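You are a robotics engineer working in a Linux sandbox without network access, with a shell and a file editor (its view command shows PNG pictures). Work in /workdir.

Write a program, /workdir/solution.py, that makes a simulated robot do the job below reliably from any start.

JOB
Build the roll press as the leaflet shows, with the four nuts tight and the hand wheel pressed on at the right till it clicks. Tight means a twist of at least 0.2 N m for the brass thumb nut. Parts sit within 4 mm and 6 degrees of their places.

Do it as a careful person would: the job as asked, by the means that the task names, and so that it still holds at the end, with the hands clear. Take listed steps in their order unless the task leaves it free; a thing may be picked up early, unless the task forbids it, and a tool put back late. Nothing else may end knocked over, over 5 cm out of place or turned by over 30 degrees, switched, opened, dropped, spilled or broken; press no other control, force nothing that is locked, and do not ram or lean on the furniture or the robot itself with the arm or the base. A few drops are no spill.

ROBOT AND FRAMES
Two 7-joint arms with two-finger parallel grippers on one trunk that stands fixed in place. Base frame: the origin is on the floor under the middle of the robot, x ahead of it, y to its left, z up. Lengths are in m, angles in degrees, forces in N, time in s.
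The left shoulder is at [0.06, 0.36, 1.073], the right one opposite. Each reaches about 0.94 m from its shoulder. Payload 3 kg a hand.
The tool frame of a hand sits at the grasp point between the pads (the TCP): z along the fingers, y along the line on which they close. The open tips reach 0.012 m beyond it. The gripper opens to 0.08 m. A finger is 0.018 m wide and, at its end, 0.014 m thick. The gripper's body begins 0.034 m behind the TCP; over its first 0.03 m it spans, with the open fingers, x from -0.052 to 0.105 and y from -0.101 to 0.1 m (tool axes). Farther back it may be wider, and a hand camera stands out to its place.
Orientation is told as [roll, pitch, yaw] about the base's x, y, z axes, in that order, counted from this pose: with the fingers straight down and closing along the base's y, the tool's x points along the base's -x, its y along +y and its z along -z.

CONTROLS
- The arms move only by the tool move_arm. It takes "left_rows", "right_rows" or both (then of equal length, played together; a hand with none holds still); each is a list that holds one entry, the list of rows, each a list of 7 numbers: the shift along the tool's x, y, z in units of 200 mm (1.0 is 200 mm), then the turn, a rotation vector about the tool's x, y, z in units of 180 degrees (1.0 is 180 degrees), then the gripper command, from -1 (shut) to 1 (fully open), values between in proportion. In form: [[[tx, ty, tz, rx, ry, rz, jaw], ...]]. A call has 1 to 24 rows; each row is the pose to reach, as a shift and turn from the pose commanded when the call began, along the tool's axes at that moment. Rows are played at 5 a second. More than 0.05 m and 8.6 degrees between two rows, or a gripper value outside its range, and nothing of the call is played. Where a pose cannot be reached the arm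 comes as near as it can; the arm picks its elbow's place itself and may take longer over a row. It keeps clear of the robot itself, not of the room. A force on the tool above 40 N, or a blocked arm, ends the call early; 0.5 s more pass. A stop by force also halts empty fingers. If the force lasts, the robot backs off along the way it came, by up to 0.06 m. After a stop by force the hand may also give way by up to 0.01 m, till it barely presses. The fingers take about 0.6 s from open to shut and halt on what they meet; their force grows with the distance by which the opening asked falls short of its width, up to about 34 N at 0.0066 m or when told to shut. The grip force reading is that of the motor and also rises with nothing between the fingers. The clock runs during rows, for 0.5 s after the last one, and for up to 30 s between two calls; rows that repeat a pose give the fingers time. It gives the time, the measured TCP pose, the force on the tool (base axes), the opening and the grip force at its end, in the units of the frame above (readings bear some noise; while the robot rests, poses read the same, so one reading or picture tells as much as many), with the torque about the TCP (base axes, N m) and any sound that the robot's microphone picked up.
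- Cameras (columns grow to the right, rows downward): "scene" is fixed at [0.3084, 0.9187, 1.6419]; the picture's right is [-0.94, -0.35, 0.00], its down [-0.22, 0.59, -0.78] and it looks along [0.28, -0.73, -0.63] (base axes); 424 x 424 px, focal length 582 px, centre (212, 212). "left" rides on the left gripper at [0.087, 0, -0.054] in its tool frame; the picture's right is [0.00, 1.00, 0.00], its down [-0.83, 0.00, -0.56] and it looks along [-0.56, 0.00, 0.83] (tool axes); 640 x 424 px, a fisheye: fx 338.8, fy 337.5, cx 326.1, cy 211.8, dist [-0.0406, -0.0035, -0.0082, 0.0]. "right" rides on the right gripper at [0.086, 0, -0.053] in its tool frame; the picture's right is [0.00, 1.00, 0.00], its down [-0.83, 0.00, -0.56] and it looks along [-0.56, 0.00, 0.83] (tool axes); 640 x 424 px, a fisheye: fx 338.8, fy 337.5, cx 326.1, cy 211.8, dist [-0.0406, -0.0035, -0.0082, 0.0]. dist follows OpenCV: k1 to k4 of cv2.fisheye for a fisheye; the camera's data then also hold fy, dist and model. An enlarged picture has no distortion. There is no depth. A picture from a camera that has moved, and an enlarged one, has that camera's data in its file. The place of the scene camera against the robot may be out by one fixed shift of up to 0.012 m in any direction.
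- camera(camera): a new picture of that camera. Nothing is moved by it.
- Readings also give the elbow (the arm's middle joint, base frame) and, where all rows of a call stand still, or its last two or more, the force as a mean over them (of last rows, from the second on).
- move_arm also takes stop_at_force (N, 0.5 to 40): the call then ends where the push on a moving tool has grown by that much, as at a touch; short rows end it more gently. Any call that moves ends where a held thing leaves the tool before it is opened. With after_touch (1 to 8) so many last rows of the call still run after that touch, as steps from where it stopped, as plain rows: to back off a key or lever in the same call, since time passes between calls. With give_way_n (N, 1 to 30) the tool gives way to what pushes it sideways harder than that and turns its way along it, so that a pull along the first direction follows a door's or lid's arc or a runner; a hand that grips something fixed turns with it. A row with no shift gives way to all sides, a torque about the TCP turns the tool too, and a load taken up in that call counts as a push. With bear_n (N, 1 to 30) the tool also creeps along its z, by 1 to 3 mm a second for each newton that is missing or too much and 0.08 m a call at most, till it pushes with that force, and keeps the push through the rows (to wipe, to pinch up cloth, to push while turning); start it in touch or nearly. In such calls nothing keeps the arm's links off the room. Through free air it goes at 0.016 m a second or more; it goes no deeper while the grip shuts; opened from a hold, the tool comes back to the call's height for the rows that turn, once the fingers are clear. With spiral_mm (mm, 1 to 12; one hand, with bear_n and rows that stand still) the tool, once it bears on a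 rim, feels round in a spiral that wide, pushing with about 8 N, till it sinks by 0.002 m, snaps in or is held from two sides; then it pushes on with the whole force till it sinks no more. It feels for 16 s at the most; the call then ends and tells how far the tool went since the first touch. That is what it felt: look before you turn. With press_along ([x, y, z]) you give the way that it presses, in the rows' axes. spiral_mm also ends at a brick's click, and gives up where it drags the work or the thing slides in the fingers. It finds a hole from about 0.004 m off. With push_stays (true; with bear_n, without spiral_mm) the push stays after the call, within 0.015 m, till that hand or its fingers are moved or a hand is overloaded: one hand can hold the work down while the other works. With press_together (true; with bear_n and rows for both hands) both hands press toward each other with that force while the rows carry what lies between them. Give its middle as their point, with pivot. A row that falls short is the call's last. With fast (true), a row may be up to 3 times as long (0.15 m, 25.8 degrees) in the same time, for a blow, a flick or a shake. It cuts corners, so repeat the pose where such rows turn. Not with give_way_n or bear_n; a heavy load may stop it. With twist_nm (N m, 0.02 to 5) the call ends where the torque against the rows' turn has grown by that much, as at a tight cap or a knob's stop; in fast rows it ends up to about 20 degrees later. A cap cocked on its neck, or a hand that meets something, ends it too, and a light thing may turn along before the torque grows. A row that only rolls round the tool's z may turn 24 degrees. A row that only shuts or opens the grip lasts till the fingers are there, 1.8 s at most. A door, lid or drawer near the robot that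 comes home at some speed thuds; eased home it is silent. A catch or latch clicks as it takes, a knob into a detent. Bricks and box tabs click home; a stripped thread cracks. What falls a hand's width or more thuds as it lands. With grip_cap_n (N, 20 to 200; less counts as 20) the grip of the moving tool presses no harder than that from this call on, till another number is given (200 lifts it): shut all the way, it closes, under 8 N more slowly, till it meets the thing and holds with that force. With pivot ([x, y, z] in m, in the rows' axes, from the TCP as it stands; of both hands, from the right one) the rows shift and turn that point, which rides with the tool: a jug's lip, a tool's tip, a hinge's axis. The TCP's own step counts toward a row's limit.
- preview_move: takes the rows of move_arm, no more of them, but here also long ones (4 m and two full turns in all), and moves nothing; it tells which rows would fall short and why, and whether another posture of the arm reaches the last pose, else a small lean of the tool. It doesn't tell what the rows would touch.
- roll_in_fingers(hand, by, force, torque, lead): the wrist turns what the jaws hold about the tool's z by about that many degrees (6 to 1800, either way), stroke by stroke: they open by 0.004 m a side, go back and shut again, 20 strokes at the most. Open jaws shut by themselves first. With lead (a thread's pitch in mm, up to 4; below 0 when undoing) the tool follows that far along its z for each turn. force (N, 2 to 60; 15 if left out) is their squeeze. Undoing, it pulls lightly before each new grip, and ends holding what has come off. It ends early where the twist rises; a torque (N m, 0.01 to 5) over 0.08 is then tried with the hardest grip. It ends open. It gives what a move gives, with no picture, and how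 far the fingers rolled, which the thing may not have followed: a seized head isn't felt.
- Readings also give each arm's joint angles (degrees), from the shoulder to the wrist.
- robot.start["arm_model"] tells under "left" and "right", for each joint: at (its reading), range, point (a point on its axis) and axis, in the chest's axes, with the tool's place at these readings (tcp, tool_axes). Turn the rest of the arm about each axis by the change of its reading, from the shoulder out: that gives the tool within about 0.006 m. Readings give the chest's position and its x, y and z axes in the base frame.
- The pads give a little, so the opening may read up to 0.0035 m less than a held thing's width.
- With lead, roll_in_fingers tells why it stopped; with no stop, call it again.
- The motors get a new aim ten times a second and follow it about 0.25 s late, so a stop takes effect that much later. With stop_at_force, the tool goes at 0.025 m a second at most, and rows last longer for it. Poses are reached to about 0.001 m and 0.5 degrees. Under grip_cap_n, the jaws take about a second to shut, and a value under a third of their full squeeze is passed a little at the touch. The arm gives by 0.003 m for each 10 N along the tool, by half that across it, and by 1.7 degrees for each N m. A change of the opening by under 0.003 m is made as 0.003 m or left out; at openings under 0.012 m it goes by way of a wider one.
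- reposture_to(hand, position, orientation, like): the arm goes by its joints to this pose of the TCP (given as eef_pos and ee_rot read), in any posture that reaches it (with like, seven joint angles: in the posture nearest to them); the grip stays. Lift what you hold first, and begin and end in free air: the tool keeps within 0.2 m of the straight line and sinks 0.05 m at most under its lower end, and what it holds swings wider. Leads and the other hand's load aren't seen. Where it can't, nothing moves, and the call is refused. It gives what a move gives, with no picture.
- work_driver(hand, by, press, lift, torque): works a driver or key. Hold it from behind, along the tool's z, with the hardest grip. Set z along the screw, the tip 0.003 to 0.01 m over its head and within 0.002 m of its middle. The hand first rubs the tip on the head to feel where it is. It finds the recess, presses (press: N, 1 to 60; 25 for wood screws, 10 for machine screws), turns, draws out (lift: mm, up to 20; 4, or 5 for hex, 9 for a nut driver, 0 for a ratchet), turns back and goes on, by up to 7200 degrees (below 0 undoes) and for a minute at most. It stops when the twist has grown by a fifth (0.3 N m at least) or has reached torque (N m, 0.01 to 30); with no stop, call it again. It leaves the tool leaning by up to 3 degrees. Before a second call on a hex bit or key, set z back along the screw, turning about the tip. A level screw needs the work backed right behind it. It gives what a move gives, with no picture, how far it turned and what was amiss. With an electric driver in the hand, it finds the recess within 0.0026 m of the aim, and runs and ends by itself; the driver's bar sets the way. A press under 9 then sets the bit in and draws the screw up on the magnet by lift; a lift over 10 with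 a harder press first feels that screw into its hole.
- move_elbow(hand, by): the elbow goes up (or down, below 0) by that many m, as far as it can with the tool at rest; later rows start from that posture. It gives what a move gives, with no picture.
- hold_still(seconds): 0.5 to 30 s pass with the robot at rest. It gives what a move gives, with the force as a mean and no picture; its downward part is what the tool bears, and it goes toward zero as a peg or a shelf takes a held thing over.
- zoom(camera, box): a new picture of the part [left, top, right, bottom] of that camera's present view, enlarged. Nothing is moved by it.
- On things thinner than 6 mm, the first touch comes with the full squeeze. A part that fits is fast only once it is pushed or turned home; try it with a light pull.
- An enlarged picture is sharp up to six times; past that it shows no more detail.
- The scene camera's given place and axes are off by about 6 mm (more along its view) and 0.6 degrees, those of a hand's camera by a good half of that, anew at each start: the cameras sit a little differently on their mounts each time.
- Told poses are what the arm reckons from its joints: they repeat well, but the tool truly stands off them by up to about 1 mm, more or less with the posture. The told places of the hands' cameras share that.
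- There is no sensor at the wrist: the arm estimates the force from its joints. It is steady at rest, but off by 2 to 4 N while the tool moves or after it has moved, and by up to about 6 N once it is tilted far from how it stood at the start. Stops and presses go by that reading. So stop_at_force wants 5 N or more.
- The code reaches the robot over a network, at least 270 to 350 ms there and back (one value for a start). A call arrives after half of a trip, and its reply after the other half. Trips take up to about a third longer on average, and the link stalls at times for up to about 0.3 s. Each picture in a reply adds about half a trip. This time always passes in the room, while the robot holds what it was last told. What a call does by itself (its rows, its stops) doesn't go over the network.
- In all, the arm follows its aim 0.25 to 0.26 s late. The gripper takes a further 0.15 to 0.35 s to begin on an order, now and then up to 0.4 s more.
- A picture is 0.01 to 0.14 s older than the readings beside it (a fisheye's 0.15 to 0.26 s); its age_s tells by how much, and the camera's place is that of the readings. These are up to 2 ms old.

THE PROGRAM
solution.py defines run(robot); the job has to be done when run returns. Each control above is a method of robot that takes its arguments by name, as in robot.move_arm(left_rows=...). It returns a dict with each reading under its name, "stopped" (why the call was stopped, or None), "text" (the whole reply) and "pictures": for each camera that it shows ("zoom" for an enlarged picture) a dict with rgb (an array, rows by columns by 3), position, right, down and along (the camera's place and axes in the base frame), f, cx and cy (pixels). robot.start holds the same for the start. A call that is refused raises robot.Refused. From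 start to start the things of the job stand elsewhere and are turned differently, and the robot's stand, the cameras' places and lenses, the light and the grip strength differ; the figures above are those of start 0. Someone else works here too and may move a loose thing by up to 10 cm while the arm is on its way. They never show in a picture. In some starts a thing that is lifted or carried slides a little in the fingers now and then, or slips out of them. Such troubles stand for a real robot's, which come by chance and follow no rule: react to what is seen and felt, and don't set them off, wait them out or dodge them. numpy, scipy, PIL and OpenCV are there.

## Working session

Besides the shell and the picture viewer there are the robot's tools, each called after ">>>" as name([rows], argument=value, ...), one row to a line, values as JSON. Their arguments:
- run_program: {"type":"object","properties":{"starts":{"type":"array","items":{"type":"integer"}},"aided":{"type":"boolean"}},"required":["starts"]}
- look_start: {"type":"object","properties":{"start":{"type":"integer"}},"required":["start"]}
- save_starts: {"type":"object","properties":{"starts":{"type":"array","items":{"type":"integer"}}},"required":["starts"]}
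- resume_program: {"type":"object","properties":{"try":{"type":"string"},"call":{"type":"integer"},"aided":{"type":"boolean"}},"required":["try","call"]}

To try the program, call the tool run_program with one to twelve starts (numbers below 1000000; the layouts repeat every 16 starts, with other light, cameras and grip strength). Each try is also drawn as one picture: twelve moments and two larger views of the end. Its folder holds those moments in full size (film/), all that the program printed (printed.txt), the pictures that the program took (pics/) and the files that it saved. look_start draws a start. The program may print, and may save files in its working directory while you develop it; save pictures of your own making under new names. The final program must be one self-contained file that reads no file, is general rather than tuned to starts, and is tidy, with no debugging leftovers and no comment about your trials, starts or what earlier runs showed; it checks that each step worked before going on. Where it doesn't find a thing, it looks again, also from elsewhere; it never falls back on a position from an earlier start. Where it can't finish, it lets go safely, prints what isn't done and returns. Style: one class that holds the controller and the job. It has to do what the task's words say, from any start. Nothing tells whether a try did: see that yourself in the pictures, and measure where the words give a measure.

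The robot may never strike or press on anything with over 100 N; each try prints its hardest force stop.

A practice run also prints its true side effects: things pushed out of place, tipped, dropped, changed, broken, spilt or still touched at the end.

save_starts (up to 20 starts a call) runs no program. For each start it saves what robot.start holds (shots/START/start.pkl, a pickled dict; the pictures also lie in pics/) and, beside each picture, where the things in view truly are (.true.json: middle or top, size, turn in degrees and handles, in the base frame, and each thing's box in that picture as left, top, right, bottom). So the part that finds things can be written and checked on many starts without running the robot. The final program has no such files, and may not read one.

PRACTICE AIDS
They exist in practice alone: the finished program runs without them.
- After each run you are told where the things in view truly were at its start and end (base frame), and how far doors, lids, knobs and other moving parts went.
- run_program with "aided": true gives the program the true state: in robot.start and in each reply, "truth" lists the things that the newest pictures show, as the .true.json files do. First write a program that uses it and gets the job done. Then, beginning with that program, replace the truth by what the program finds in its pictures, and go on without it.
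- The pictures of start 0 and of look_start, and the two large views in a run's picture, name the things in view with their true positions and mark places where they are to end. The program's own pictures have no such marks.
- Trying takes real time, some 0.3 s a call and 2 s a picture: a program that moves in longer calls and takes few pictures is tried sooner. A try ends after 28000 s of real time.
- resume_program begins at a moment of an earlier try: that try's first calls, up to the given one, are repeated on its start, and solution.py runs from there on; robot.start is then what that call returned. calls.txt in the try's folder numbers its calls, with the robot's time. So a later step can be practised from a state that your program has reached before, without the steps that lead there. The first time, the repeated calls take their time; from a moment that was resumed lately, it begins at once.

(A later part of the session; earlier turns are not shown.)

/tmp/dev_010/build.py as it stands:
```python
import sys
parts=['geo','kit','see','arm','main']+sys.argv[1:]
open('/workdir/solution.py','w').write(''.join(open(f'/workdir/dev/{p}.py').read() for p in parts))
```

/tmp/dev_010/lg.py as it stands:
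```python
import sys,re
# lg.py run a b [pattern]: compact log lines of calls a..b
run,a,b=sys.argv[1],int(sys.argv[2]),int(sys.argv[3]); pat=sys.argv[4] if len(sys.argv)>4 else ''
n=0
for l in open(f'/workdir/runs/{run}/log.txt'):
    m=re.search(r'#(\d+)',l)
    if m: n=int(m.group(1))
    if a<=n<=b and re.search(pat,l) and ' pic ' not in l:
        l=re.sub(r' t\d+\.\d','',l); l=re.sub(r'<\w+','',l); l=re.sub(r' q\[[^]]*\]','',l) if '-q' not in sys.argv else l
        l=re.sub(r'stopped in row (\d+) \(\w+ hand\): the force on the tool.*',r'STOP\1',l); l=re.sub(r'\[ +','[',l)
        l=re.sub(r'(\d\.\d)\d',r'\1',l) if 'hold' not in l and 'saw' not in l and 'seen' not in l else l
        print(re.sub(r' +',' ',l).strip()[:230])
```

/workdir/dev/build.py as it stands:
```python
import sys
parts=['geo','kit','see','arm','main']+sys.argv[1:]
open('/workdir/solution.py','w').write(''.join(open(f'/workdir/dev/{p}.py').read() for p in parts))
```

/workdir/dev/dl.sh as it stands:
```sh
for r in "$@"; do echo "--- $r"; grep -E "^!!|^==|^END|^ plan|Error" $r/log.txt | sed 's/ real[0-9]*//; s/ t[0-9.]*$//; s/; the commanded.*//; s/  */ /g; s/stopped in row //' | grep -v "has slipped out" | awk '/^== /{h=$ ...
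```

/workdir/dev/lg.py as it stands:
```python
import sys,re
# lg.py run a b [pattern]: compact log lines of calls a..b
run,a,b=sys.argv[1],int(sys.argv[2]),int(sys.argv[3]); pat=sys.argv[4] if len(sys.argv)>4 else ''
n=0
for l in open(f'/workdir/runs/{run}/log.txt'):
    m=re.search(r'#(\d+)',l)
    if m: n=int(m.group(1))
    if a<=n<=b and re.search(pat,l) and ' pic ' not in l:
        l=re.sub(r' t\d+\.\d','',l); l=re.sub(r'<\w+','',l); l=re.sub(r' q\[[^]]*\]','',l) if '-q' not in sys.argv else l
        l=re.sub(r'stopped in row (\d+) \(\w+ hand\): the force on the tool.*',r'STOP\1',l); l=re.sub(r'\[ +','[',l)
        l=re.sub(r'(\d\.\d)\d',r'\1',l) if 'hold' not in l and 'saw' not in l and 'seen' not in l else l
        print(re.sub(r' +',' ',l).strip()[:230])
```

```bash
cd /workdir; python3 dev/lg.py 013_start31 265 305 . | cut -c1-150 | grep -v saw | head -70; echo; python3 dev/lg.py 013_start31 35 46 . | cut -c1-200;  python3 dev/lg.py 013_start24 119 130 . | cut -c1-200
```

```text
seen spring 0.98 -2.0
== spring #265 real1187
plan[0.5s] spring right c49 w18 pick 855.4 -119.9 758.7 75 24 -6 -> press 807.9 -52.1 909.4 -0 -0 -25
#266 l travel 597.7 699.5 1022.5 20 0 -0 e[-2.3 -0.5 1.7] 0.2 F[0.8 -2.7 -0.9] w34.3
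#267 r travel 854.8 -118.6 825.1 75 24 -7 e[-0.5 1.3 1.3] 0.1 F[-0.3 -0.8 1.9] w34.3
#269 r pick_up 854.3 -119.2 798.8 75 24 -7 e[-0.0 0.5 1.0] 0.1 F[0.5 1.4 1.8] w34.3
#270 r pick_up 853.8 -118.9 759.3 75 24 -7 e[-0.5 0.8 0.5] 0.2 F[0.3 1.6 2.9] w34.3
#271 r set_jaws 853.9 -119.1 759.3 75 24 -7 e[-0.2 0.3 0.4] 0.1 F[0.7 1.4 3.1] w17.3
#272 r pick_up 853.6 -119.3 784.0 75 24 -7 e[-0.4 0.0 -0.0] 0.1 F[0.5 1.3 0.4] w17.3
#273 r travel 807.3 -52.4 946.4 0 0 -25 e[-0.5 -0.2 0.9] 0.3 F[0.1 0.5 1.4] w17.3
hold spring [2.31 -0. -1.44] [0.11 4.34 -0.06] True
#275 r feel_in 810.7 -51.8 935.9 0 0 -29 e[0.1 0.3 0.6] 0.2 F[-0.7 -1.2 3.6] w17.3
#276 r feel_in 811.0 -51.7 931.0 -0 0 -29 e[0.4 0.4 45.2] 0.2 F[-0.5 0.4 4.6] w17.3 STOP1
#277 r feel_in 810.5 -51.8 938.6 -0 0 -29 e[-0.5 -0.1 -0.4] 0.0 F[0.3 1.1 2.3] w17.3
hold spring [0.25 -0.06 -0.18] [0.1 0.01 -0.06] True
#279 r feel_in 809.9 -52.7 936.9 -0 0 -30 e[-0.9 -0.6 -0.0] 0.3 F[0.1 -0.1 2.2] w17.3
#280 r feel_in 810.4 -52.4 931.2 -0 0 -30 e[-0.4 -0.3 45.4] 0.2 F[-0.6 -0.3 2.8] w17.3 STOP1
#281 r feel_in 810.2 -52.7 938.5 -0 0 -30 e[-0.2 -0.3 -0.7] 0.1 F[-0.3 -0.1 1.5] w17.3
hold spring [-0.4 0.25 0.23] [0. -0. 0.01] True
#283 r feel_in 810.4 -50.5 936.5 -0 0 -30 e[-0.0 0.2 -0.7] 0.3 F[-0.4 0.1 1.5] w17.3
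#284 r feel_in 810.9 -50.5 930.9 -0 0 -29 e[0.4 0.2 45.1] 0.2 F[1. -0.4 2.6] w17.3 STOP1
#285 r feel_in 810.7 -50.4 938.8 -0 0 -29 e[-0.2 0.1 -0.1] 0.0 F[-0.4 -0.6 1.4] w17.3
hold spring [0.05 -0.03 -0.01] [0.07 -0. -0.04] True
#287 r feel_in 810.1 -53.7 937.0 0 0 -29 e[-0.3 0.1 0.0] 0.5 F[-1.2 -0.5 1.4] w17.3
#288 r feel_in 810.4 -53.7 930.9 0 0 -29 e[-0.0 0.1 45.1] 0.4 F[-1.5 -1. 1.9] w17.3 STOP1
#289 r feel_in 809.7 -54.3 938.9 0 0 -29 e[-0.7 -0.6 -0. ] 0.1 F[-1.2 -0.5 1.4] w17.3
hold spring [-0.09 0.08 0.05] [0.02 -0. -0.01] True
#291 r feel_in 812.1 -52.0 936.8 -0 0 -29 e[0.3 -0.4 -0.1 ] 0.4 F[-0.9 -1.1 2. ] w17.3
#292 r feel_in 812.0 -51.8 931.0 -0 0 -29 e[0.2 -0.2 45.2] 0.4 F[-0.7 0. 4.1] w17.3 STOP1
#293 r feel_in 812.1 -51.9 938.7 -0 0 -29 e[0.1 -0.1 -0.3] 0.1 F[0. 0.3 1.7] w17.3
hold spring [0.31 -0.17 -0.16] [0.09 0.01 -0.06] True
#295 r feel_in 808.9 -52.9 937.3 -0 0 -30 e[-0.4 0.0 0.2] 0.3 F[-0.5 -0.3 2.2] w17.3
#296 r feel_in 808.4 -52.6 929.9 -0 0 -29 e[-0.9 0.3 44.1] 0.3 F[-0.2 0.9 2.2] w17.3 STOP1
#297 r feel_in 808.6 -52.6 938.1 -0 0 -29 e[0.2 0. 0.2] 0.1 F[-0.2 1.2 0.9] w17.3
hold spring [-0.36 0.23 0.17] [0. -0. 0.01] True
#299 r feel_in 812.5 -53.0 936.3 -0 0 -29 e[0.7 0.2 0.4] 0.2 F[-0.7 0.2 2.3] w17.3
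#300 r feel_in 812.4 -53.0 931.1 -0 0 -29 e[0.6 0.2 45.3] 0.3 F[-0.6 -0.1 4. ] w17.3 STOP1
#301 r feel_in 812.4 -53.4 939.0 -0 0 -29 e[0. -0.4 -0.1] 0.1 F[-0.8 0.1 1. ] w17.3
hold spring [-0.06 0.01 0.04] [0.03 -0. -0.02] True
#303 r feel_in 808.5 -52.3 936.6 -0 1 -29 e[-0.3 -0.6 -0.5] 0.6 F[-0.4 -0.7 1. ] w17.3
#304 r feel_in 808.4 -52.4 929.7 -0 1 -29 e[-0.4 -0.7 43.9] 0.6 F[-1.5 -0.1 2.3] w17.3 STOP1
#305 r feel_in 808.5 -52.4 937.3 -0 1 -29 e[0.1 0. -0.4] 0.1 F[0.5 -0.3 0.7] w17.3
!! setback: the spring does not go on

cal left guess [780.8 -0.0 781.4] base [780.4 0.8 780.0] -0.1 fix [-1.5 -4.0 2.1 ] [-0.1 -0.2 -0.1]
saw[1.8s] midd/0(689,378,153) s0.94 f0.91; sadd/0(812,292,18) s0.89 f0.94; sadd/0(620,486,95) s0.82 f0.95; midd/0(792,371,64) s0.80 f0.88; cap/0(584,350,121) s0.73 f0.53 | n 0 -> 5
saw[3.1s] sadd/0(812,290,19) s0.74 f0.97; cap/0(858,173,36) s0.75 f0.73; cap/0(586,349,121) s0.65 f0.76; whee/0(688,183,0) s0.78 f0.11; spri/0(734,122,0) s0.82 f0.99 | n 5 -> 8
saw[2.0s] long/0(846,-270,-4) s0.69 f0.45; nut/0(767,-291,0) s0.79 f0.97; nut/0(658,-273,0) s0.78 f0.94; nut/0(709,-257,0) s0.77 f0.94 | n 8 -> 12
saw[1.2s] shor/0(910,-275,175) s0.72 f0.53; long/0(844,-270,-5) s0.66 f0.42; nut/0(654,-219,-0) s0.81 f0.98; nut/0(766,-292,-0) s0.77 f0.99; spri/0(855,-120,0) s0.84 f0.99; nut/0(657,-274,-0) s0.78 f0
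== saddle #35 real160
plan[1.1s] saddle left c32 w20 pick 812.3 290.1 760.7 -161 0 -0 -> press 780.5 52.8 910.0 -0 0 -0
#36 l travel 812.8 290.1 825.8 -161 0 0 e[0.5 0.0 0.0] 0.3 F[1.2 -0.9 0.9] w35.4
saw[1.6s] midd/0(795,369,64) s0.59 f0.77; sadd/0(814,291,18) s0.73 f0.94 | n 17 -> 17
#38 l pick_up 813.8 290.7 799.7 -162 0 0 e[-0.0 -0.3 -0.0] 0.4 F[1.1 0.7 -1.8] w35.4
#39 l pick_up 813.5 290.8 761.1 -162 0 0 e[-0.3 -0.2 0.3] 0.3 F[-0.3 -0.3 0.6] w35.4
#40 l set_jaws 813.3 290.8 760.6 -162 -0 -0 e[-0.4 -0.1 -0.2] 0.5 F[0.8 -1.7 -0.2] w0.0
#41 l set_jaws 813.3 290.8 760.6 -162 -0 -0 e[-0.2 -0.1 -0.1] 0.3 F[0.7 -1.8 -0.2] w35.9
#42 l pick_up 814.0 291.4 825.2 -162 -0 -0 e[0.5 0.5 -0.5] 0.2 F[-0.7 -0.8 -0.9] w35.9
!! setback: the grip is not on the part
#43 l travel 774.5 294.6 950.8 -5 -0 0 e[0.5 -0.0 0.0] 0.3 F[1.4 -1.5 -0.2] w79.9
#44 l travel 774.6 294.6 950.8 -5 -0 0 e[0.6 -0.0 0.0] 0.3 F[1.5 -1.5 -0.3] w79.9
saw[1.1s] midd/0(792,370,64) s0.82 f0.82; cap/0(857,174,36) s0.76 f0.55; spri/0(734,123,0) s0.90 f0.99; whee/0(687,184,0) s0.80 f0.20 | n 16 -> 16
#46 l travel 773.8 320.7 970.9 -0 0 -0 e[-0.0 -0.3 0.1] 0.1 F[0.1 -1.4 0.3] w79.9
seen middle 0.98 -1.0
== middle #119 real469
plan[5.8s] middle left c114 w20 pick 734.0 -18.6 770.7 2 0 -10 -> press 780.2 46.4 920.9 -0 -0 -10
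#120 l travel 733.9 -19.0 835.0 2 0 -10 e[-0.1 -0.3 -0.7] 0.3 F[0. -0.6 0.2] w35.9
saw[1.7s] midd/0(732,-19,1) s0.86 f0.82; spri/0(693,-71,0) s0.94 f0.87; spri/0(771,-87,0) s0.87 f0.82 | n 13 -> 13
#122 l pick_up 731.9 -18.8 809.9 1 0 -10 e[-0.0 -0.2 0.1] 0.2 F[0.6 -1.4 -1.3] w35.9
#123 l pick_up 731.9 -19.3 776.0 1 0 -10 e[-0.0 -0.7 5.2] 0.1 F[-0.6 -1.1 0. ] w35.9 STOP1
#124 l set_jaws 731.5 -18.6 776.3 1 0 -10 e[-0.4 0.7 0.3] 0.1 F[-0.3 -1.3 0.7] w35.9
#125 l pick_up 731.0 -18.1 840.8 1 0 -10 e[-0.7 0.9 -0.2] 0.1 F[-0.6 -0.6 -0.3] w35.9
!! setback: STOP1
#126 l travel 598.4 700.0 1020.7 20 0 0 e[-1.6 -0. -0.0] 0.2 F[-0.6 -1.2 -0.5] w35.9
#127 r travel 700.8 -37.7 951.2 26 -0 0 e[4.4 -1.0 0.4] 0.4 F[-0.5 0.8 2.2] w79.9
saw[1.4s] midd/0(733,-18,2) s0.85 f0.85; cap/0(634,163,71) s0.76 f0.71; long/0(729,-205,-4) s0.64 f0.48; spri/0(860,-42,0) s0.92 f0.93; nut/0(639,-35,0) s0.88 f0.96; spri/0(661,-136,0) s0.93 f0.89 | n
== middle #128 real514
plan[6.6s] middle left c113 w20 pick 732.8 -18.5 770.7 -178 0 -10 -> press 780.2 46.4 920.9 -180 -0 -10
#129 r travel 600.3 -700.3 1020.1 -20 0 0 e[0.3 -0.3 -0.6] 0.2 F[0.9 0. 0.1] w79.9
#130 l travel 709.2 109.8 931.8 -143 0 -8 e[0.2 -0.0 -0.2] 0.3 F[-1.3 1.1 -0.3] w35.9
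```

```bash
cd /workdir; python3 dev/build.py; python3 dev/lint.py | grep -v "unused local"; python3 dev/build.py hook r_full; python3 -c "import ast;ast.parse(open('solution.py').read())"; cp -r dev /tmp/dev_015
```

```text
unused globals ['PressBuilder']
Record unused methods []
Station unused methods []
Setback unused methods []
PressBuilder unused methods ['build']
 unknown self. set()
long lines []
```

>>> run_program(starts=[32,33,34,35,36,37,38,39,42,43,45,46], aided=false)

```text
start 32: the program ran to its end; ended at 1600 s after 414 calls; force stops 0; side effects: none; picture: runs/015_start32/film.png
truly, at the start (base frame, m): black saddle block middle [0.58, -0.038, 0.754], turned -174.0 degrees; black saddle block middle [0.789, 0.352, 0.754], turned 97.0 degrees; bronze middle block middle [0.886, 0.109, 0.757], turned -166.0 degrees; bronze middle block middle [0.657, 0.246, 0.757], turned -48.0 degrees; silver cap block middle [0.751, 0.082, 0.752], turned -76.0 degrees; silver cap block middle [0.652, -0.013, 0.752], turned -101.0 degrees; short steel roll middle [0.892, -0.384, 0.763], turned -179.0 degrees; long drive roll middle [0.826, -0.396, 0.763], turned -179.0 degrees; red die spring middle [0.701, -0.257, 0.752], turned -123.0 degrees; red die spring middle [0.748, -0.549, 0.752], turned -86.0 degrees; red die spring middle [0.627, -0.428, 0.752], turned -12.0 degrees; red die spring middle [0.618, -0.199, 0.752], turned -87.0 degrees; brass thumb nut middle [0.623, -0.251, 0.748], turned -16.0 degrees; brass thumb nut middle [0.687, -0.384, 0.748], turned 25.0 degrees; brass thumb nut middle [0.584, -0.334, 0.748], turned 56.0 degrees; brass thumb nut middle [0.66, -0.487, 0.748], turned 118.0 degrees
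truly, at the end (base frame, m): black saddle block middle [0.78, -0.152, 0.794], turned 90.0 degrees; black saddle block middle [0.781, -0.049, 0.794], turned -90.0 degrees; bronze middle block middle [0.78, -0.152, 0.825], turned -90.0 degrees; bronze middle block middle [0.781, -0.048, 0.825], turned 90.0 degrees; silver cap block middle [0.781, -0.049, 0.855], turned -90.0 degrees; silver cap block middle [0.78, -0.152, 0.855], turned -90.0 degrees; short steel roll middle [0.78, -0.101, 0.807], turned 180.0 degrees; long drive roll middle [0.781, -0.11, 0.842], turned 180.0 degrees; red die spring middle [0.753, -0.152, 0.88], turned -123.0 degrees; red die spring middle [0.808, -0.152, 0.88], turned -9.0 degrees; red die spring middle [0.807, -0.049, 0.88], turned 111.0 degrees; red die spring middle [0.753, -0.048, 0.88], turned -89.0 degrees; brass thumb nut middle [0.753, -0.048, 0.9], turned -46.0 degrees; brass thumb nut middle [0.807, -0.152, 0.9], turned 13.0 degrees; brass thumb nut middle [0.807, -0.048, 0.9], turned -63.0 degrees; brass thumb nut middle [0.753, -0.152, 0.9], turned 89.0 degrees

start 33: the program ran to its end; ended at 1533 s after 384 calls; force stops 0; side effects: none; picture: runs/015_start33/film.png
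truly, at the start (base frame, m): black saddle block middle [0.657, 0.058, 0.754], turned 167.0 degrees; black saddle block middle [0.65, 0.5, 0.754], turned 49.0 degrees; bronze middle block middle [0.748, 0.279, 0.757], turned 119.0 degrees; bronze middle block middle [0.627, 0.379, 0.757], turned -148.0 degrees; silver cap block middle [0.731, 0.405, 0.752], turned 87.0 degrees; silver cap block middle [0.902, 0.164, 0.752], turned 69.0 degrees; short steel roll middle [0.769, -0.199, 0.763], turned 170.0 degrees; long drive roll middle [0.702, -0.199, 0.763], turned 170.0 degrees; red die spring middle [0.648, -0.02, 0.752], turned -121.0 degrees; red die spring middle [0.746, -0.419, 0.752], turned 42.0 degrees; red die spring middle [0.787, -0.323, 0.752], turned 75.0 degrees; red die spring middle [0.751, -0.083, 0.752], turned -92.0 degrees; brass thumb nut middle [0.843, -0.073, 0.748], turned -93.0 degrees; brass thumb nut middle [0.596, -0.04, 0.748], turned -110.0 degrees; brass thumb nut middle [0.591, -0.139, 0.748], turned -148.0 degrees; brass thumb nut middle [0.588, -0.339, 0.748], turned -72.0 degrees
truly, at the end (base frame, m): black saddle block middle [0.78, 0.048, 0.794], turned 90.0 degrees; black saddle block middle [0.78, 0.152, 0.794], turned 90.0 degrees; bronze middle block middle [0.78, 0.152, 0.825], turned 90.0 degrees; bronze middle block middle [0.78, 0.048, 0.825], turned 90.0 degrees; silver cap block middle [0.78, 0.152, 0.855], turned 90.0 degrees; silver cap block middle [0.78, 0.049, 0.855], turned 90.0 degrees; short steel roll middle [0.78, 0.099, 0.807], turned 0.0 degrees; long drive roll middle [0.78, 0.09, 0.842], turned 0.0 degrees; red die spring middle [0.807, 0.152, 0.88], turned -179.0 degrees; red die spring middle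 [0.807, 0.048, 0.88], turned -166.0 degrees; red die spring middle [0.753, 0.048, 0.88], turned 105.0 degrees; red die spring middle [0.753, 0.152, 0.88], turned -76.0 degrees; brass thumb nut middle [0.807, 0.048, 0.9], turned -123.0 degrees; brass thumb nut middle [0.807, 0.152, 0.9], turned -128.0 degrees; brass thumb nut middle [0.753, 0.152, 0.9], turned 164.0 degrees; brass thumb nut middle [0.753, 0.048, 0.9], turned 62.0 degrees

start 34: the program ran to its end; ended at 1444 s after 372 calls; force stops 0; side effects: none; picture: runs/015_start34/film.png
truly, at the start (base frame, m): black saddle block middle [0.727, 0.06, 0.754], turned 154.0 degrees; black saddle block middle [0.759, 0.258, 0.754], turned 1.0 degrees; bronze middle block middle [0.707, 0.29, 0.757], turned -180.0 degrees; bronze middle block middle [0.612, 0.368, 0.757], turned 27.0 degrees; silver cap block middle [0.659, -0.06, 0.752], turned 20.0 degrees; silver cap block middle [0.839, 0.203, 0.752], turned -169.0 degrees; short steel roll middle [0.908, -0.345, 0.763], turned -173.0 degrees; long drive roll middle [0.844, -0.364, 0.763], turned -173.0 degrees; red die spring middle [0.699, -0.594, 0.752], turned 161.0 degrees; red die spring middle [0.611, -0.452, 0.752], turned -141.0 degrees; red die spring middle [0.661, 0.007, 0.752], turned -18.0 degrees; red die spring middle [0.698, -0.224, 0.752], turned 168.0 degrees; brass thumb nut middle [0.655, -0.293, 0.748], turned -151.0 degrees; brass thumb nut middle [0.601, -0.245, 0.748], turned -154.0 degrees; brass thumb nut middle [0.741, -0.425, 0.748], turned 15.0 degrees; brass thumb nut middle [0.631, -0.401, 0.748], turned 82.0 degrees
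truly, at the end (base frame, m): black saddle block middle [0.779, -0.152, 0.794], turned 90.0 degrees; black saddle block middle [0.779, -0.048, 0.794], turned -90.0 degrees; bronze middle block middle [0.779, -0.152, 0.825], turned -91.0 degrees; bronze middle block middle [0.779, -0.048, 0.825], turned -90.0 degrees; silver cap block middle [0.779, -0.152, 0.855], turned 89.0 degrees; silver cap block middle [0.779, -0.048, 0.855], turned -90.0 degrees; short steel roll middle [0.779, -0.099, 0.807], turned -180.0 degrees; long drive roll middle [0.779, -0.11, 0.842], turned -180.0 degrees; red die spring middle [0.752, -0.048, 0.88], turned -154.0 degrees; red die spring middle [0.806, -0.048, 0.88], turned -36.0 degrees; red die spring middle [0.806, -0.151, 0.88], turned -51.0 degrees; red die spring middle [0.752, -0.151, 0.88], turned 170.0 degrees; brass thumb nut middle [0.753, -0.152, 0.9], turned 164.0 degrees; brass thumb nut middle [0.807, -0.048, 0.9], turned 101.0 degrees; brass thumb nut middle [0.807, -0.152, 0.9], turned 1.0 degrees; brass thumb nut middle [0.753, -0.048, 0.9], turned 34.0 degrees

start 35: the program ran to its end; ended at 1521 s after 384 calls; force stops 0; side effects: none; picture: runs/015_start35/film.png
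truly, at the start (base frame, m): black saddle block middle [0.693, 0.342, 0.754], turned -87.0 degrees; black saddle block middle [0.642, 0.518, 0.754], turned 5.0 degrees; bronze middle block middle [0.844, 0.28, 0.757], turned 134.0 degrees; bronze middle block middle [0.65, 0.035, 0.757], turned -61.0 degrees; silver cap block middle [0.722, 0.495, 0.752], turned 26.0 degrees; silver cap block middle [0.891, 0.133, 0.752], turned -135.0 degrees; short steel roll middle [0.908, -0.252, 0.763], turned -171.0 degrees; long drive roll middle [0.845, -0.273, 0.763], turned -171.0 degrees; red die spring middle [0.762, -0.145, 0.752], turned 34.0 degrees; red die spring middle [0.616, -0.145, 0.752], turned -58.0 degrees; red die spring middle [0.582, -0.202, 0.752], turned -50.0 degrees; red die spring middle [0.606, -0.402, 0.752], turned 36.0 degrees; brass thumb nut middle [0.661, -0.145, 0.748], turned 155.0 degrees; brass thumb nut middle [0.714, -0.325, 0.748], turned 83.0 degrees; brass thumb nut middle [0.618, -0.322, 0.748], turned -46.0 degrees; brass thumb nut middle [0.794, -0.415, 0.748], turned -19.0 degrees
truly, at the end (base frame, m): black saddle block middle [0.781, -0.052, 0.794], turned 90.0 degrees; black saddle block middle [0.78, 0.051, 0.794], turned 90.0 degrees; bronze middle block middle [0.78, 0.052, 0.825], turned 90.0 degrees; bronze middle block middle [0.78, -0.052, 0.825], turned -90.0 degrees; silver cap block middle [0.78, 0.052, 0.855], turned 90.0 degrees; silver cap block middle [0.78, -0.052, 0.855], turned -90.0 degrees; short steel roll middle [0.78, 0.001, 0.807], turned 0.0 degrees; long drive roll middle [0.78, -0.01, 0.842], turned 0.0 degrees; red die spring middle [0.753, -0.051, 0.88], turned 64.0 degrees; red die spring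 middle [0.807, 0.051, 0.88], turned -44.0 degrees; red die spring middle [0.753, 0.052, 0.88], turned -35.0 degrees; red die spring middle [0.807, -0.052, 0.88], turned -81.0 degrees; brass thumb nut middle [0.753, -0.052, 0.9], turned 169.0 degrees; brass thumb nut middle [0.807, -0.052, 0.9], turned 38.0 degrees; brass thumb nut middle [0.807, 0.052, 0.9], turned 118.0 degrees; brass thumb nut middle [0.753, 0.052, 0.9], turned -32.0 degrees

start 36: the program ran to its end; ended at 1532 s after 402 calls; force stops 0; side effects: none; picture: runs/015_start36/film.png
truly, at the start (base frame, m): black saddle block middle [0.657, 0.308, 0.754], turned 44.0 degrees; black saddle block middle [0.859, 0.047, 0.754], turned 79.0 degrees; bronze middle block middle [0.612, -0.149, 0.757], turned -120.0 degrees; bronze middle block middle [0.891, 0.335, 0.757], turned -90.0 degrees; silver cap block middle [0.584, 0.325, 0.752], turned -18.0 degrees; silver cap block middle [0.763, 0.16, 0.752], turned -100.0 degrees; short steel roll middle [0.869, -0.409, 0.763], turned 173.0 degrees; long drive roll middle [0.802, -0.412, 0.763], turned 173.0 degrees; red die spring middle [0.628, -0.024, 0.752], turned 78.0 degrees; red die spring middle [0.762, -0.238, 0.752], turned -65.0 degrees; red die spring middle [0.716, -0.265, 0.752], turned 140.0 degrees; red die spring middle [0.682, -0.156, 0.752], turned 9.0 degrees; brass thumb nut middle [0.8, -0.306, 0.748], turned -84.0 degrees; brass thumb nut middle [0.605, -0.302, 0.748], turned 7.0 degrees; brass thumb nut middle [0.609, -0.382, 0.748], turned 169.0 degrees; brass thumb nut middle [0.708, -0.408, 0.748], turned -5.0 degrees
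truly, at the end (base frame, m): black saddle block middle [0.781, -0.048, 0.794], turned 89.0 degrees; black saddle block middle [0.78, -0.152, 0.794], turned -90.0 degrees; bronze middle block middle [0.78, -0.152, 0.825], turned 90.0 degrees; bronze middle block middle [0.78, -0.048, 0.825], turned -90.0 degrees; silver cap block middle [0.78, -0.048, 0.855], turned 90.0 degrees; silver cap block middle [0.78, -0.152, 0.855], turned -90.0 degrees; short steel roll middle [0.78, -0.1, 0.807], turned 180.0 degrees; long drive roll middle [0.78, -0.109, 0.842], turned -180.0 degrees; red die spring middle [0.753, -0.049, 0.88], turned 96.0 degrees; red die spring middle [0.807, -0.048, 0.88], turned -111.0 degrees; red die spring middle [0.753, -0.152, 0.88], turned 138.0 degrees; red die spring middle [0.807, -0.153, 0.88], turned 69.0 degrees; brass thumb nut middle [0.753, -0.152, 0.9], turned -160.0 degrees; brass thumb nut middle [0.753, -0.048, 0.9], turned 19.0 degrees; brass thumb nut middle [0.807, -0.048, 0.9], turned 63.0 degrees; brass thumb nut middle [0.807, -0.152, 0.9], turned -4.0 degrees

start 37: the program ran to its end; ended at 1572 s after 423 calls; force stops 0; side effects: none; picture: runs/015_start37/film.png
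truly, at the start (base frame, m): black saddle block middle [0.758, 0.489, 0.754], turned -126.0 degrees; black saddle block middle [0.832, 0.24, 0.754], turned -25.0 degrees; bronze middle block middle [0.763, 0.299, 0.757], turned -174.0 degrees; bronze middle block middle [0.857, 0.394, 0.757], turned -111.0 degrees; silver cap block middle [0.611, -0.004, 0.752], turned -114.0 degrees; silver cap block middle [0.64, 0.314, 0.752], turned -135.0 degrees; short steel roll middle [0.811, -0.21, 0.763], turned -162.0 degrees; long drive roll middle [0.752, -0.242, 0.763], turned -162.0 degrees; red die spring middle [0.748, -0.367, 0.752], turned 119.0 degrees; red die spring middle [0.796, -0.482, 0.752], turned -146.0 degrees; red die spring middle [0.691, 0.086, 0.752], turned -4.0 degrees; red die spring middle [0.628, -0.151, 0.752], turned 57.0 degrees; brass thumb nut middle [0.596, -0.063, 0.748], turned 43.0 degrees; brass thumb nut middle [0.657, -0.334, 0.748], turned -29.0 degrees; brass thumb nut middle [0.681, -0.394, 0.748], turned -79.0 degrees; brass thumb nut middle [0.579, -0.336, 0.748], turned -25.0 degrees
truly, at the end (base frame, m): black saddle block middle [0.78, 0.051, 0.794], turned -90.0 degrees; black saddle block middle [0.78, -0.052, 0.794], turned -90.0 degrees; bronze middle block middle [0.78, 0.052, 0.825], turned -90.0 degrees; bronze middle block middle [0.78, -0.052, 0.825], turned -90.0 degrees; silver cap block middle [0.78, -0.052, 0.855], turned -90.0 degrees; silver cap block middle [0.78, 0.051, 0.855], turned 90.0 degrees; short steel roll middle [0.78, -0.001, 0.807], turned 0.0 degrees; long drive roll middle [0.78, -0.01, 0.842], turned 0.0 degrees; red die spring middle [0.752, -0.053, 0.88], turned -168.0 degrees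; brass thumb nut middle [0.753, 0.052, 0.9], turned 14.0 degrees; brass thumb nut middle [0.807, -0.052, 0.9], turned 110.0 degrees; black hand wheel middle [0.78, -0.085, 0.842], turned -180.0 degrees

start 38: the program ran to its end; ended at 678 s after 233 calls; force stops 5, the hardest at 47 N; side effects: none; picture: runs/015_start38/film.png
truly, at the start (base frame, m): black saddle block middle [0.818, 0.195, 0.754], turned -43.0 degrees; black saddle block middle [0.891, 0.154, 0.754], turned 13.0 degrees; bronze middle block middle [0.745, 0.504, 0.757], turned -123.0 degrees; bronze middle block middle [0.839, 0.292, 0.757], turned 142.0 degrees; silver cap block middle [0.607, 0.375, 0.752], turned 147.0 degrees; silver cap block middle [0.754, 0.311, 0.752], turned -144.0 degrees; short steel roll middle [0.857, -0.299, 0.763], turned -174.0 degrees; long drive roll middle [0.793, -0.318, 0.763], turned -174.0 degrees; red die spring middle [0.718, -0.431, 0.752], turned -57.0 degrees; red die spring middle [0.678, -0.094, 0.752], turned -41.0 degrees; red die spring middle [0.814, -0.119, 0.752], turned -87.0 degrees; red die spring middle [0.584, -0.034, 0.752], turned 67.0 degrees; brass thumb nut middle [0.629, -0.156, 0.748], turned 130.0 degrees; brass thumb nut middle [0.657, -0.329, 0.748], turned 127.0 degrees; brass thumb nut middle [0.707, -0.221, 0.748], turned 98.0 degrees; brass thumb nut middle [0.604, -0.4, 0.748], turned 45.0 degrees
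truly, at the end (base frame, m): black saddle block middle [0.775, 0.059, 0.794], turned -88.0 degrees; black saddle block middle [0.779, -0.044, 0.794], turned -88.0 degrees; bronze middle block middle [0.798, 0.166, 0.75], turned -160.0 degrees; bronze middle block middle [0.779, -0.044, 0.825], turned 92.0 degrees; silver cap block middle [0.607, 0.375, 0.752], turned 147.0 degrees; silver cap block middle [0.754, 0.311, 0.752], turned -144.0 degrees; short steel roll middle [0.777, 0.008, 0.807], turned -178.0 degrees; long drive roll middle [0.793, -0.318, 0.763], turned -174.0 degrees; red die spring middle [0.718, -0.431, 0.752], turned -57.0 degrees; red die spring middle [0.678, -0.094, 0.752], turned -41.0 degrees; red die spring middle [0.814, -0.119, 0.752], turned -87.0 degrees; red die spring middle [0.584, -0.034, 0.752], turned 67.0 degrees; brass thumb nut middle [0.629, -0.156, 0.748], turned 130.0 degrees; brass thumb nut middle [0.657, -0.329, 0.748], turned 127.0 degrees; brass thumb nut middle [0.707, -0.221, 0.748], turned 98.0 degrees; brass thumb nut middle [0.604, -0.4, 0.748], turned 45.0 degrees
Not done: middle, long roll, cap, spring, nut, wheel (the middle has slid too far in the fingers).

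start 39: the program ran to its end; ended at 875 s after 334 calls; force stops 1, the hardest at 40 N; side effects: rp middle1 on the floor; picture: runs/015_start39/film.png
truly, at the start (base frame, m): black saddle block middle [0.718, 0.451, 0.754], turned 159.0 degrees; black saddle block middle [0.699, 0.658, 0.754], turned 40.0 degrees; bronze middle block middle [0.633, 0.482, 0.757], turned -98.0 degrees; bronze middle block middle [0.848, 0.426, 0.757], turned -55.0 degrees; silver cap block middle [0.627, 0.668, 0.752], turned -11.0 degrees; silver cap block middle [0.668, 0.262, 0.752], turned 27.0 degrees; short steel roll middle [0.842, -0.077, 0.763], turned -144.0 degrees; long drive roll middle [0.796, -0.125, 0.763], turned -144.0 degrees; red die spring middle [0.735, 0.031, 0.752], turned 108.0 degrees; red die spring middle [0.693, 0.067, 0.752], turned -47.0 degrees; red die spring middle [0.65, 0.112, 0.752], turned 70.0 degrees; red die spring middle [0.706, -0.242, 0.752], turned 145.0 degrees; brass thumb nut middle [0.685, -0.014, 0.748], turned 44.0 degrees; brass thumb nut middle [0.604, -0.023, 0.748], turned 136.0 degrees; brass thumb nut middle [0.593, -0.115, 0.748], turned -101.0 degrees; brass thumb nut middle [0.597, -0.277, 0.748], turned -144.0 degrees
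truly, at the end (base frame, m): black saddle block middle [0.781, 0.149, 0.794], turned 90.0 degrees; black saddle block middle [0.781, 0.252, 0.794], turned 91.0 degrees; bronze middle block middle [0.78, 0.252, 0.825], turned -90.0 degrees; bronze middle block middle [0.364, -0.014, 0.017], turned 163.0 degrees; silver cap block middle [0.627, 0.668, 0.752], turned -11.0 degrees; silver cap block middle [0.675, 0.279, 0.752], turned 49.0 degrees; short steel roll middle [0.781, 0.201, 0.808], turned 0.0 degrees; long drive roll middle [0.796, -0.125, 0.763], turned -144.0 degrees; red die spring middle [0.735, 0.031, 0.752], turned 108.0 degrees; red die spring middle [0.693, 0.067, 0.752], turned -47.0 degrees; red die spring middle [0.65, 0.112, 0.752], turned 70.0 degrees; red die spring middle [0.706, -0.242, 0.752], turned 145.0 degrees; brass thumb nut middle [0.685, -0.014, 0.748], turned 44.0 degrees; brass thumb nut middle [0.604, -0.023, 0.748], turned 136.0 degrees; brass thumb nut middle [0.593, -0.115, 0.748], turned -101.0 degrees; brass thumb nut middle [0.597, -0.277, 0.748], turned -144.0 degrees
Not done: middle, long roll, cap, spring, nut, wheel (stopped in row 1 (right hand): the force on the tool passed its limit at 40 N (the readings are from after the stop); the commanded pose is now the measured one).

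start 42: the program ran to its end; ended at 1510 s after 376 calls; force stops 0; side effects: none; picture: runs/015_start42/film.png
truly, at the start (base frame, m): black saddle block middle [0.676, 0.324, 0.754], turned -102.0 degrees; black saddle block middle [0.895, 0.262, 0.754], turned -168.0 degrees; bronze middle block middle [0.94, 0.368, 0.757], turned 64.0 degrees; bronze middle block middle [0.799, 0.384, 0.757], turned 19.0 degrees; silver cap block middle [0.732, 0.232, 0.752], turned -150.0 degrees; silver cap block middle [0.848, 0.18, 0.752], turned -116.0 degrees; short steel roll middle [0.808, -0.288, 0.763], turned 172.0 degrees; long drive roll middle [0.742, -0.289, 0.763], turned 172.0 degrees; red die spring middle [0.676, -0.059, 0.752], turned 22.0 degrees; red die spring middle [0.615, -0.153, 0.752], turned -180.0 degrees; red die spring middle [0.634, 0.019, 0.752], turned 30.0 degrees; red die spring middle [0.664, -0.454, 0.752], turned 162.0 degrees; brass thumb nut middle [0.579, -0.063, 0.748], turned -28.0 degrees; brass thumb nut middle [0.605, -0.254, 0.748], turned -41.0 degrees; brass thumb nut middle [0.615, -0.361, 0.748], turned 95.0 degrees; brass thumb nut middle [0.594, -0.434, 0.748], turned 153.0 degrees
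truly, at the end (base frame, m): black saddle block middle [0.78, 0.051, 0.794], turned -90.0 degrees; black saddle block middle [0.78, -0.051, 0.794], turned -90.0 degrees; bronze middle block middle [0.78, -0.052, 0.825], turned 90.0 degrees; bronze middle block middle [0.78, 0.051, 0.825], turned 90.0 degrees; silver cap block middle [0.78, 0.052, 0.855], turned -90.0 degrees; silver cap block middle [0.78, -0.052, 0.855], turned -90.0 degrees; short steel roll middle [0.78, 0.0, 0.807], turned 0.0 degrees; long drive roll middle [0.78, -0.01, 0.842], turned 0.0 degrees; red die spring middle [0.753, -0.051, 0.88], turned 66.0 degrees; red die spring middle [0.806, -0.052, 0.88], turned -84.0 degrees; red die spring middle [0.753, 0.051, 0.88], turned 31.0 degrees; red die spring middle [0.807, 0.052, 0.88], turned 55.0 degrees; brass thumb nut middle [0.753, 0.052, 0.9], turned -57.0 degrees; brass thumb nut middle [0.807, -0.052, 0.9], turned 19.0 degrees; brass thumb nut middle [0.753, -0.052, 0.9], turned 141.0 degrees; brass thumb nut middle [0.807, 0.052, 0.9], turned 93.0 degrees

start 43: the program ran to its end; ended at 1543 s after 417 calls; force stops 0; side effects: none; picture: runs/015_start43/film.png
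truly, at the start (base frame, m): black saddle block middle [0.856, 0.054, 0.754], turned -118.0 degrees; black saddle block middle [0.749, 0.108, 0.754], turned -146.0 degrees; bronze middle block middle [0.883, 0.217, 0.757], turned -65.0 degrees; bronze middle block middle [0.618, 0.368, 0.757], turned -129.0 degrees; silver cap block middle [0.763, 0.244, 0.752], turned 149.0 degrees; silver cap block middle [0.753, 0.374, 0.752], turned 58.0 degrees; short steel roll middle [0.81, -0.366, 0.763], turned -175.0 degrees; long drive roll middle [0.745, -0.383, 0.763], turned -175.0 degrees; red die spring middle [0.625, -0.082, 0.752], turned 47.0 degrees; red die spring middle [0.606, -0.259, 0.752], turned 55.0 degrees; red die spring middle [0.867, -0.177, 0.752], turned 109.0 degrees; red die spring middle [0.88, -0.283, 0.752], turned -12.0 degrees; brass thumb nut middle [0.704, -0.241, 0.748], turned 86.0 degrees; brass thumb nut middle [0.621, -0.319, 0.748], turned -40.0 degrees; brass thumb nut middle [0.604, -0.37, 0.748], turned 21.0 degrees; brass thumb nut middle [0.689, -0.543, 0.748], turned -70.0 degrees
truly, at the end (base frame, m): black saddle block middle [0.78, -0.152, 0.794], turned 90.0 degrees; black saddle block middle [0.78, -0.048, 0.794], turned 90.0 degrees; bronze middle block middle [0.78, -0.152, 0.825], turned -90.0 degrees; bronze middle block middle [0.78, -0.048, 0.825], turned 90.0 degrees; silver cap block middle [0.779, -0.152, 0.855], turned 90.0 degrees; silver cap block middle [0.779, -0.048, 0.855], turned -90.0 degrees; short steel roll middle [0.78, -0.099, 0.807], turned -180.0 degrees; long drive roll middle [0.78, -0.11, 0.842], turned -180.0 degrees; red die spring middle [0.807, -0.151, 0.88], turned 45.0 degrees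; red die spring middle [0.752, -0.151, 0.88], turned 84.0 degrees; red die spring middle [0.806, -0.049, 0.88], turned 98.0 degrees; red die spring middle [0.752, -0.048, 0.88], turned 18.0 degrees; brass thumb nut middle [0.807, -0.152, 0.9], turned 57.0 degrees; brass thumb nut middle [0.753, -0.048, 0.9], turned -88.0 degrees; brass thumb nut middle [0.807, -0.048, 0.9], turned -73.0 degrees; brass thumb nut middle [0.753, -0.152, 0.9], turned -113.0 degrees

start 45: the program ran to its end; ended at 1467 s after 373 calls; force stops 0; side effects: none; picture: runs/015_start45/film.png
truly, at the start (base frame, m): black saddle block middle [0.694, 0.277, 0.754], turned 156.0 degrees; black saddle block middle [0.83, 0.254, 0.754], turned 114.0 degrees; bronze middle block middle [0.616, 0.278, 0.757], turned -166.0 degrees; bronze middle block middle [0.749, 0.205, 0.757], turned 4.0 degrees; silver cap block middle [0.649, 0.464, 0.752], turned 131.0 degrees; silver cap block middle [0.818, 0.432, 0.752], turned 135.0 degrees; short steel roll middle [0.906, -0.259, 0.763], turned -166.0 degrees; long drive roll middle [0.844, -0.285, 0.763], turned -166.0 degrees; red die spring middle [0.626, -0.09, 0.752], turned 110.0 degrees; red die spring middle [0.635, -0.204, 0.752], turned 98.0 degrees; red die spring middle [0.66, -0.025, 0.752], turned 9.0 degrees; red die spring middle [0.58, -0.137, 0.752], turned 166.0 degrees; brass thumb nut middle [0.615, 0.011, 0.748], turned 89.0 degrees; brass thumb nut middle [0.737, -0.229, 0.748], turned -136.0 degrees; brass thumb nut middle [0.63, -0.37, 0.748], turned 37.0 degrees; brass thumb nut middle [0.658, -0.306, 0.748], turned 179.0 degrees
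truly, at the end (base frame, m): black saddle block middle [0.78, 0.052, 0.794], turned -90.0 degrees; black saddle block middle [0.78, -0.052, 0.794], turned 90.0 degrees; bronze middle block middle [0.78, -0.052, 0.825], turned 90.0 degrees; bronze middle block middle [0.78, 0.052, 0.825], turned 90.0 degrees; silver cap block middle [0.78, -0.051, 0.855], turned -90.0 degrees; silver cap block middle [0.78, 0.052, 0.855], turned 90.0 degrees; short steel roll middle [0.78, -0.001, 0.807], turned 180.0 degrees; long drive roll middle [0.78, -0.01, 0.842], turned 180.0 degrees; red die spring middle [0.753, -0.052, 0.88], turned 126.0 degrees; red die spring middle [0.807, -0.052, 0.88], turned 66.0 degrees; red die spring middle [0.808, 0.052, 0.88], turned -37.0 degrees; red die spring middle [0.753, 0.052, 0.88], turned 178.0 degrees; brass thumb nut middle [0.753, 0.052, 0.9], turned 15.0 degrees; brass thumb nut middle [0.753, -0.052, 0.9], turned -105.0 degrees; brass thumb nut middle [0.807, 0.052, 0.9], turned -26.0 degrees; brass thumb nut middle [0.807, -0.052, 0.9], turned 104.0 degrees

start 46: the program ran to its end; ended at 1442 s after 387 calls; force stops 0; side effects: none; picture: runs/015_start46/film.png
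truly, at the start (base frame, m): black saddle block middle [0.767, 0.42, 0.754], turned 142.0 degrees; black saddle block middle [0.815, 0.314, 0.754], turned 175.0 degrees; bronze middle block middle [0.588, 0.375, 0.757], turned 32.0 degrees; bronze middle block middle [0.697, 0.255, 0.757], turned 43.0 degrees; silver cap block middle [0.697, 0.065, 0.752], turned -77.0 degrees; silver cap block middle [0.628, -0.049, 0.752], turned -108.0 degrees; short steel roll middle [0.82, -0.404, 0.763], turned -178.0 degrees; long drive roll middle [0.754, -0.417, 0.763], turned -178.0 degrees; red die spring middle [0.638, -0.125, 0.752], turned 55.0 degrees; red die spring middle [0.759, -0.28, 0.752], turned 83.0 degrees; red die spring middle [0.915, -0.274, 0.752], turned -151.0 degrees; red die spring middle [0.841, -0.53, 0.752], turned -147.0 degrees; brass thumb nut middle [0.674, -0.372, 0.748], turned 145.0 degrees; brass thumb nut middle [0.71, -0.25, 0.748], turned 140.0 degrees; brass thumb nut middle [0.777, -0.527, 0.748], turned -100.0 degrees; brass thumb nut middle [0.695, -0.531, 0.748], turned 16.0 degrees
truly, at the end (base frame, m): black saddle block middle [0.78, -0.151, 0.794], turned 90.0 degrees; black saddle block middle [0.78, -0.048, 0.794], turned 90.0 degrees; bronze middle block middle [0.78, -0.048, 0.825], turned -90.0 degrees; bronze middle block middle [0.78, -0.152, 0.825], turned -90.0 degrees; silver cap block middle [0.78, -0.152, 0.855], turned -90.0 degrees; silver cap block middle [0.78, -0.048, 0.855], turned 90.0 degrees; short steel roll middle [0.78, -0.101, 0.807], turned 180.0 degrees; long drive roll middle [0.78, -0.11, 0.842], turned 0.0 degrees; red die spring middle [0.807, -0.152, 0.88], turned -19.0 degrees; red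 die spring middle [0.753, -0.152, 0.88], turned 83.0 degrees; red die spring middle [0.807, -0.048, 0.88], turned 164.0 degrees; red die spring middle [0.754, -0.048, 0.88], turned -100.0 degrees; brass thumb nut middle [0.807, -0.048, 0.9], turned 70.0 degrees; brass thumb nut middle [0.753, -0.152, 0.9], turned 79.0 degrees; brass thumb nut middle [0.753, -0.048, 0.9], turned -114.0 degrees; brass thumb nut middle [0.807, -0.152, 0.9], turned 17.0 degrees
```

```bash
cd /workdir; bash dev/dl.sh runs/015_* | grep -v "== tighten" | cut -c1-200; grep -c "snap" runs/015_*/log.txt | tr '\n' ' '; grep -h "fingers rolled" runs/015_*/log.txt | grep -o "rose.*\|{'fingers.*" | sed "s/.*rolled': //; s/,.*//" | sort -n | uniq -c | tr '\n' ';'
```

```text
--- runs/015_start32
== wheel #398  plan[0.2s] wheel right c42 w51 pick 656.0 138.2 765.4 45 4 -4 -> press 780.9 -195.7 843.3 -62 86 -4
END
--- runs/015_start33
== wheel #366  plan[0.2s] wheel right c44 w51 pick 657.5 187.7 765.2 45 11 -11 -> press 780.6 4.7 843.0 -78 75 -5
END
--- runs/015_start34
== middle #100  plan[0.4s] middle left c66 w20 pick 706.1 289.5 766.9 -90 40 0 -> press 779.7 -153.1 916.9 -180 0 -40
!! setback: 1 (left hand): the force on the tool changed by as much as was asked
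== wheel #357  plan[0.3s] wheel right c40 w51 pick 624.5 136.8 764.9 60 0 -0 -> press 779.2 -194.9 842.4 45 90 0
END
--- runs/015_start35
== spring #203  plan[0.2s] spring right c15 w18 pick 606.1 -402.5 758.3 0 -0 10 -> press 807.0 -51.8 908.3 165 -3 -10
!! setback: 1 (right hand): the held thing left the tool
== wheel #368  plan[0.2s] wheel right c45 w51 pick 661.6 233.6 765.3 75 29 -8 -> press 779.9 -94.8 842.8 -90 60 -0
END
--- runs/015_start36
== saddle #36  plan[0.6s] saddle left c38 w20 pick 656.5 307.7 759.6 -46 11 10 -> press 779.9 -48.3 909.9 -180 0 -15
!! setback: 7 (left hand): the held thing left the tool
== nut #300  plan[0.3s] nut right c17 w26 pick 605.2 -302.6 754.1 90 0 -0 -> press 753.2 -48.3 913.8 75 0 -0
!! setback: 5 (right hand): the held thing left the tool
== wheel #386  plan[0.3s] wheel right c39 w51 pick 672.7 48.9 764.6 90 0 -0 -> press 780.5 -195.3 841.8 45 90 0
END
--- runs/015_start37
== wheel #393  plan[0.3s] wheel right c42 w51 pick 664.2 -112.2 765.5 60 0 -0 -> press 780.7 -95.9 843.3 45 90 0
END
--- runs/015_start38
== middle #98  plan[0.8s] middle left c19 w20 pick 745.0 504.6 767.0 -34 0 -0 -> press 780.9 52.0 916.4 -0 0 -0
!! setback: 5 (left hand): the held thing left the tool
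!! about[9s] middle [707.61 378.5 748.32] tip 90 s0.79 []
 plan[22.4s] middle left c136 w35 pick 707.6 378.5 772.3 -157 -0 -0 -> press 780.9 76.0 906.9 -0 -90 0
== middle #121 !! setback: the grip is not on the part
!! about[8s] middle [708.75 376.7 748.2 ] tip 90 s0.82 []
 plan[20.9s] middle left c145 w35 pick 708.7 376.7 756.2 23 -0 -0 -> press 780.9 60.0 906.9 -0 -90 0
== middle #142 !! setback: the middle has slid too far in the fingers
== middle #158  plan[0.9s] middle left c27 w20 pick 837.5 292.1 767.0 -128 0 -0 -> press 780.9 52.0 916.4 -180 0 -0
!! setback: the grip is not on the part
== middle #182  plan[22.3s] middle left c112 w35 pick 771.8 156.9 758.0 -60 0 -0 -> press 780.9 60.0 906.9 -0 -90 0
!! setback: 2 (left hand): the force on the tool passed its limit at 42 N (the readings are from after the stop)
!! setback: 3 (left hand): the force on the tool passed its limit at 46 N (the readings are from after the stop)
!! setback: 2 (left hand): the force on the tool passed its limit at 44 N (the readings are from after the stop)
!! setback: 2 (left hand): the force on the tool passed its limit at 46 N (the readings are from after the stop)
!! setback: 3 (left hand): the force on the tool passed its limit at 47 N (the readings are from after the stop)
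!! about[9s] middle [697.03 188.56 748.24] tip 90 s0.87 []
 plan[21.1s] middle left c108 w35 pick 697.0 188.6 756.2 -5 0 -0 -> press 780.9 60.0 906.9 -0 -90 0
== middle #217 !! setback: the middle has slid too far in the fingers
END
--- runs/015_start39
== middle #195  plan[0.8s] middle left c28 w20 pick 848.7 427.4 767.2 34 3 -4 -> press 782.0 147.4 916.5 0 0 -5
!! setback: 8 (left hand): the held thing left the tool
!! about[10s] middle [720.57 365.25 748. ] tip 90 s0.78 []
 plan[16.0s] middle left c148 w35 pick 732.1 368.4 768.8 15 -8 29 -> press 770.1 126.6 907.0 -210 78 -45
== middle #217 !! setback: the middle does not go on
== middle #266  plan[12.2s] middle right c114 w35 pick 635.8 175.0 758.0 60 9 -5 -> press 779.4 139.0 908.3 -10 89 -16
!! setback: the middle has slid too far in the fingers
== middle #286  plan[10.7s] middle right c109 w35 pick 633.7 47.2 758.0 90 10 -0 -> press 779.4 139.0 908.3 -10 89 -16
== middle #302  plan[10.0s] middle right c109 w35 pick 797.4 -247.2 758.0 30 5 -9 -> press 779.4 139.0 908.3 -10 89 -16
== middle #318  plan[13.1s] middle right c110 w35 pick 718.1 -169.3 758.0 90 10 -0 -> press 779.4 139.0 908.3 -10 89 -16
!! setback: 1 (right hand): the force on the tool passed its limit at 40 N (the readings are from after the stop)
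END
--- runs/015_start42
== wheel #361  plan[0.4s] wheel right c42 w51 pick 662.3 82.6 765.4 30 0 -0 -> press 779.6 -94.6 843.3 45 90 0
END
--- runs/015_start43
== wheel #402  plan[0.3s] wheel right c40 w51 pick 645.5 32.4 764.9 45 0 -0 -> press 779.4 -194.4 843.0 45 90 0
END
--- runs/015_start45
== spring #183  plan[0.6s] spring right c13 w18 pick 635.2 -205.6 758.0 75 -10 3 -> press 808.2 -53.4 908.3 165 -3 -10
!! setback: 8 (right hand): the held thing left the tool
== wheel #355  plan[0.2s] wheel right c39 w51 pick 679.0 154.2 765.0 60 9 -5 -> press 781.1 -96.4 842.8 -77 80 -4
END
--- runs/015_start46
== wheel #365  plan[0.3s] wheel right c39 w51 pick 704.2 73.3 765.7 60 4 -3 -> press 781.0 -194.6 843.8 -62 86 -4
END
runs/015_start32/log.txt:1 runs/015_start33/log.txt:1 runs/015_start34/log.txt:1 runs/015_start35/log.txt:1 runs/015_start36/log.txt:1 runs/015_start37/log.txt:1 runs/015_start38/log.txt:0 runs/015_start39/log.txt:0 runs/015_start42/log.txt:1 runs/015_start43/log.txt:1 runs/015_start45/log.txt:1 runs/015_start46/log.txt:1       1 0.0;     13 1.0;     14 2.0;      1 11.0;      3 17.0;      2 18.0;      4 21.0;      1 22.0;      1 31.0;      6 359.0;      1 368.0;      9 369.0;     16 384.0;      6 385.0;      1 396.0;      1 428.0;     80 900.0;
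```

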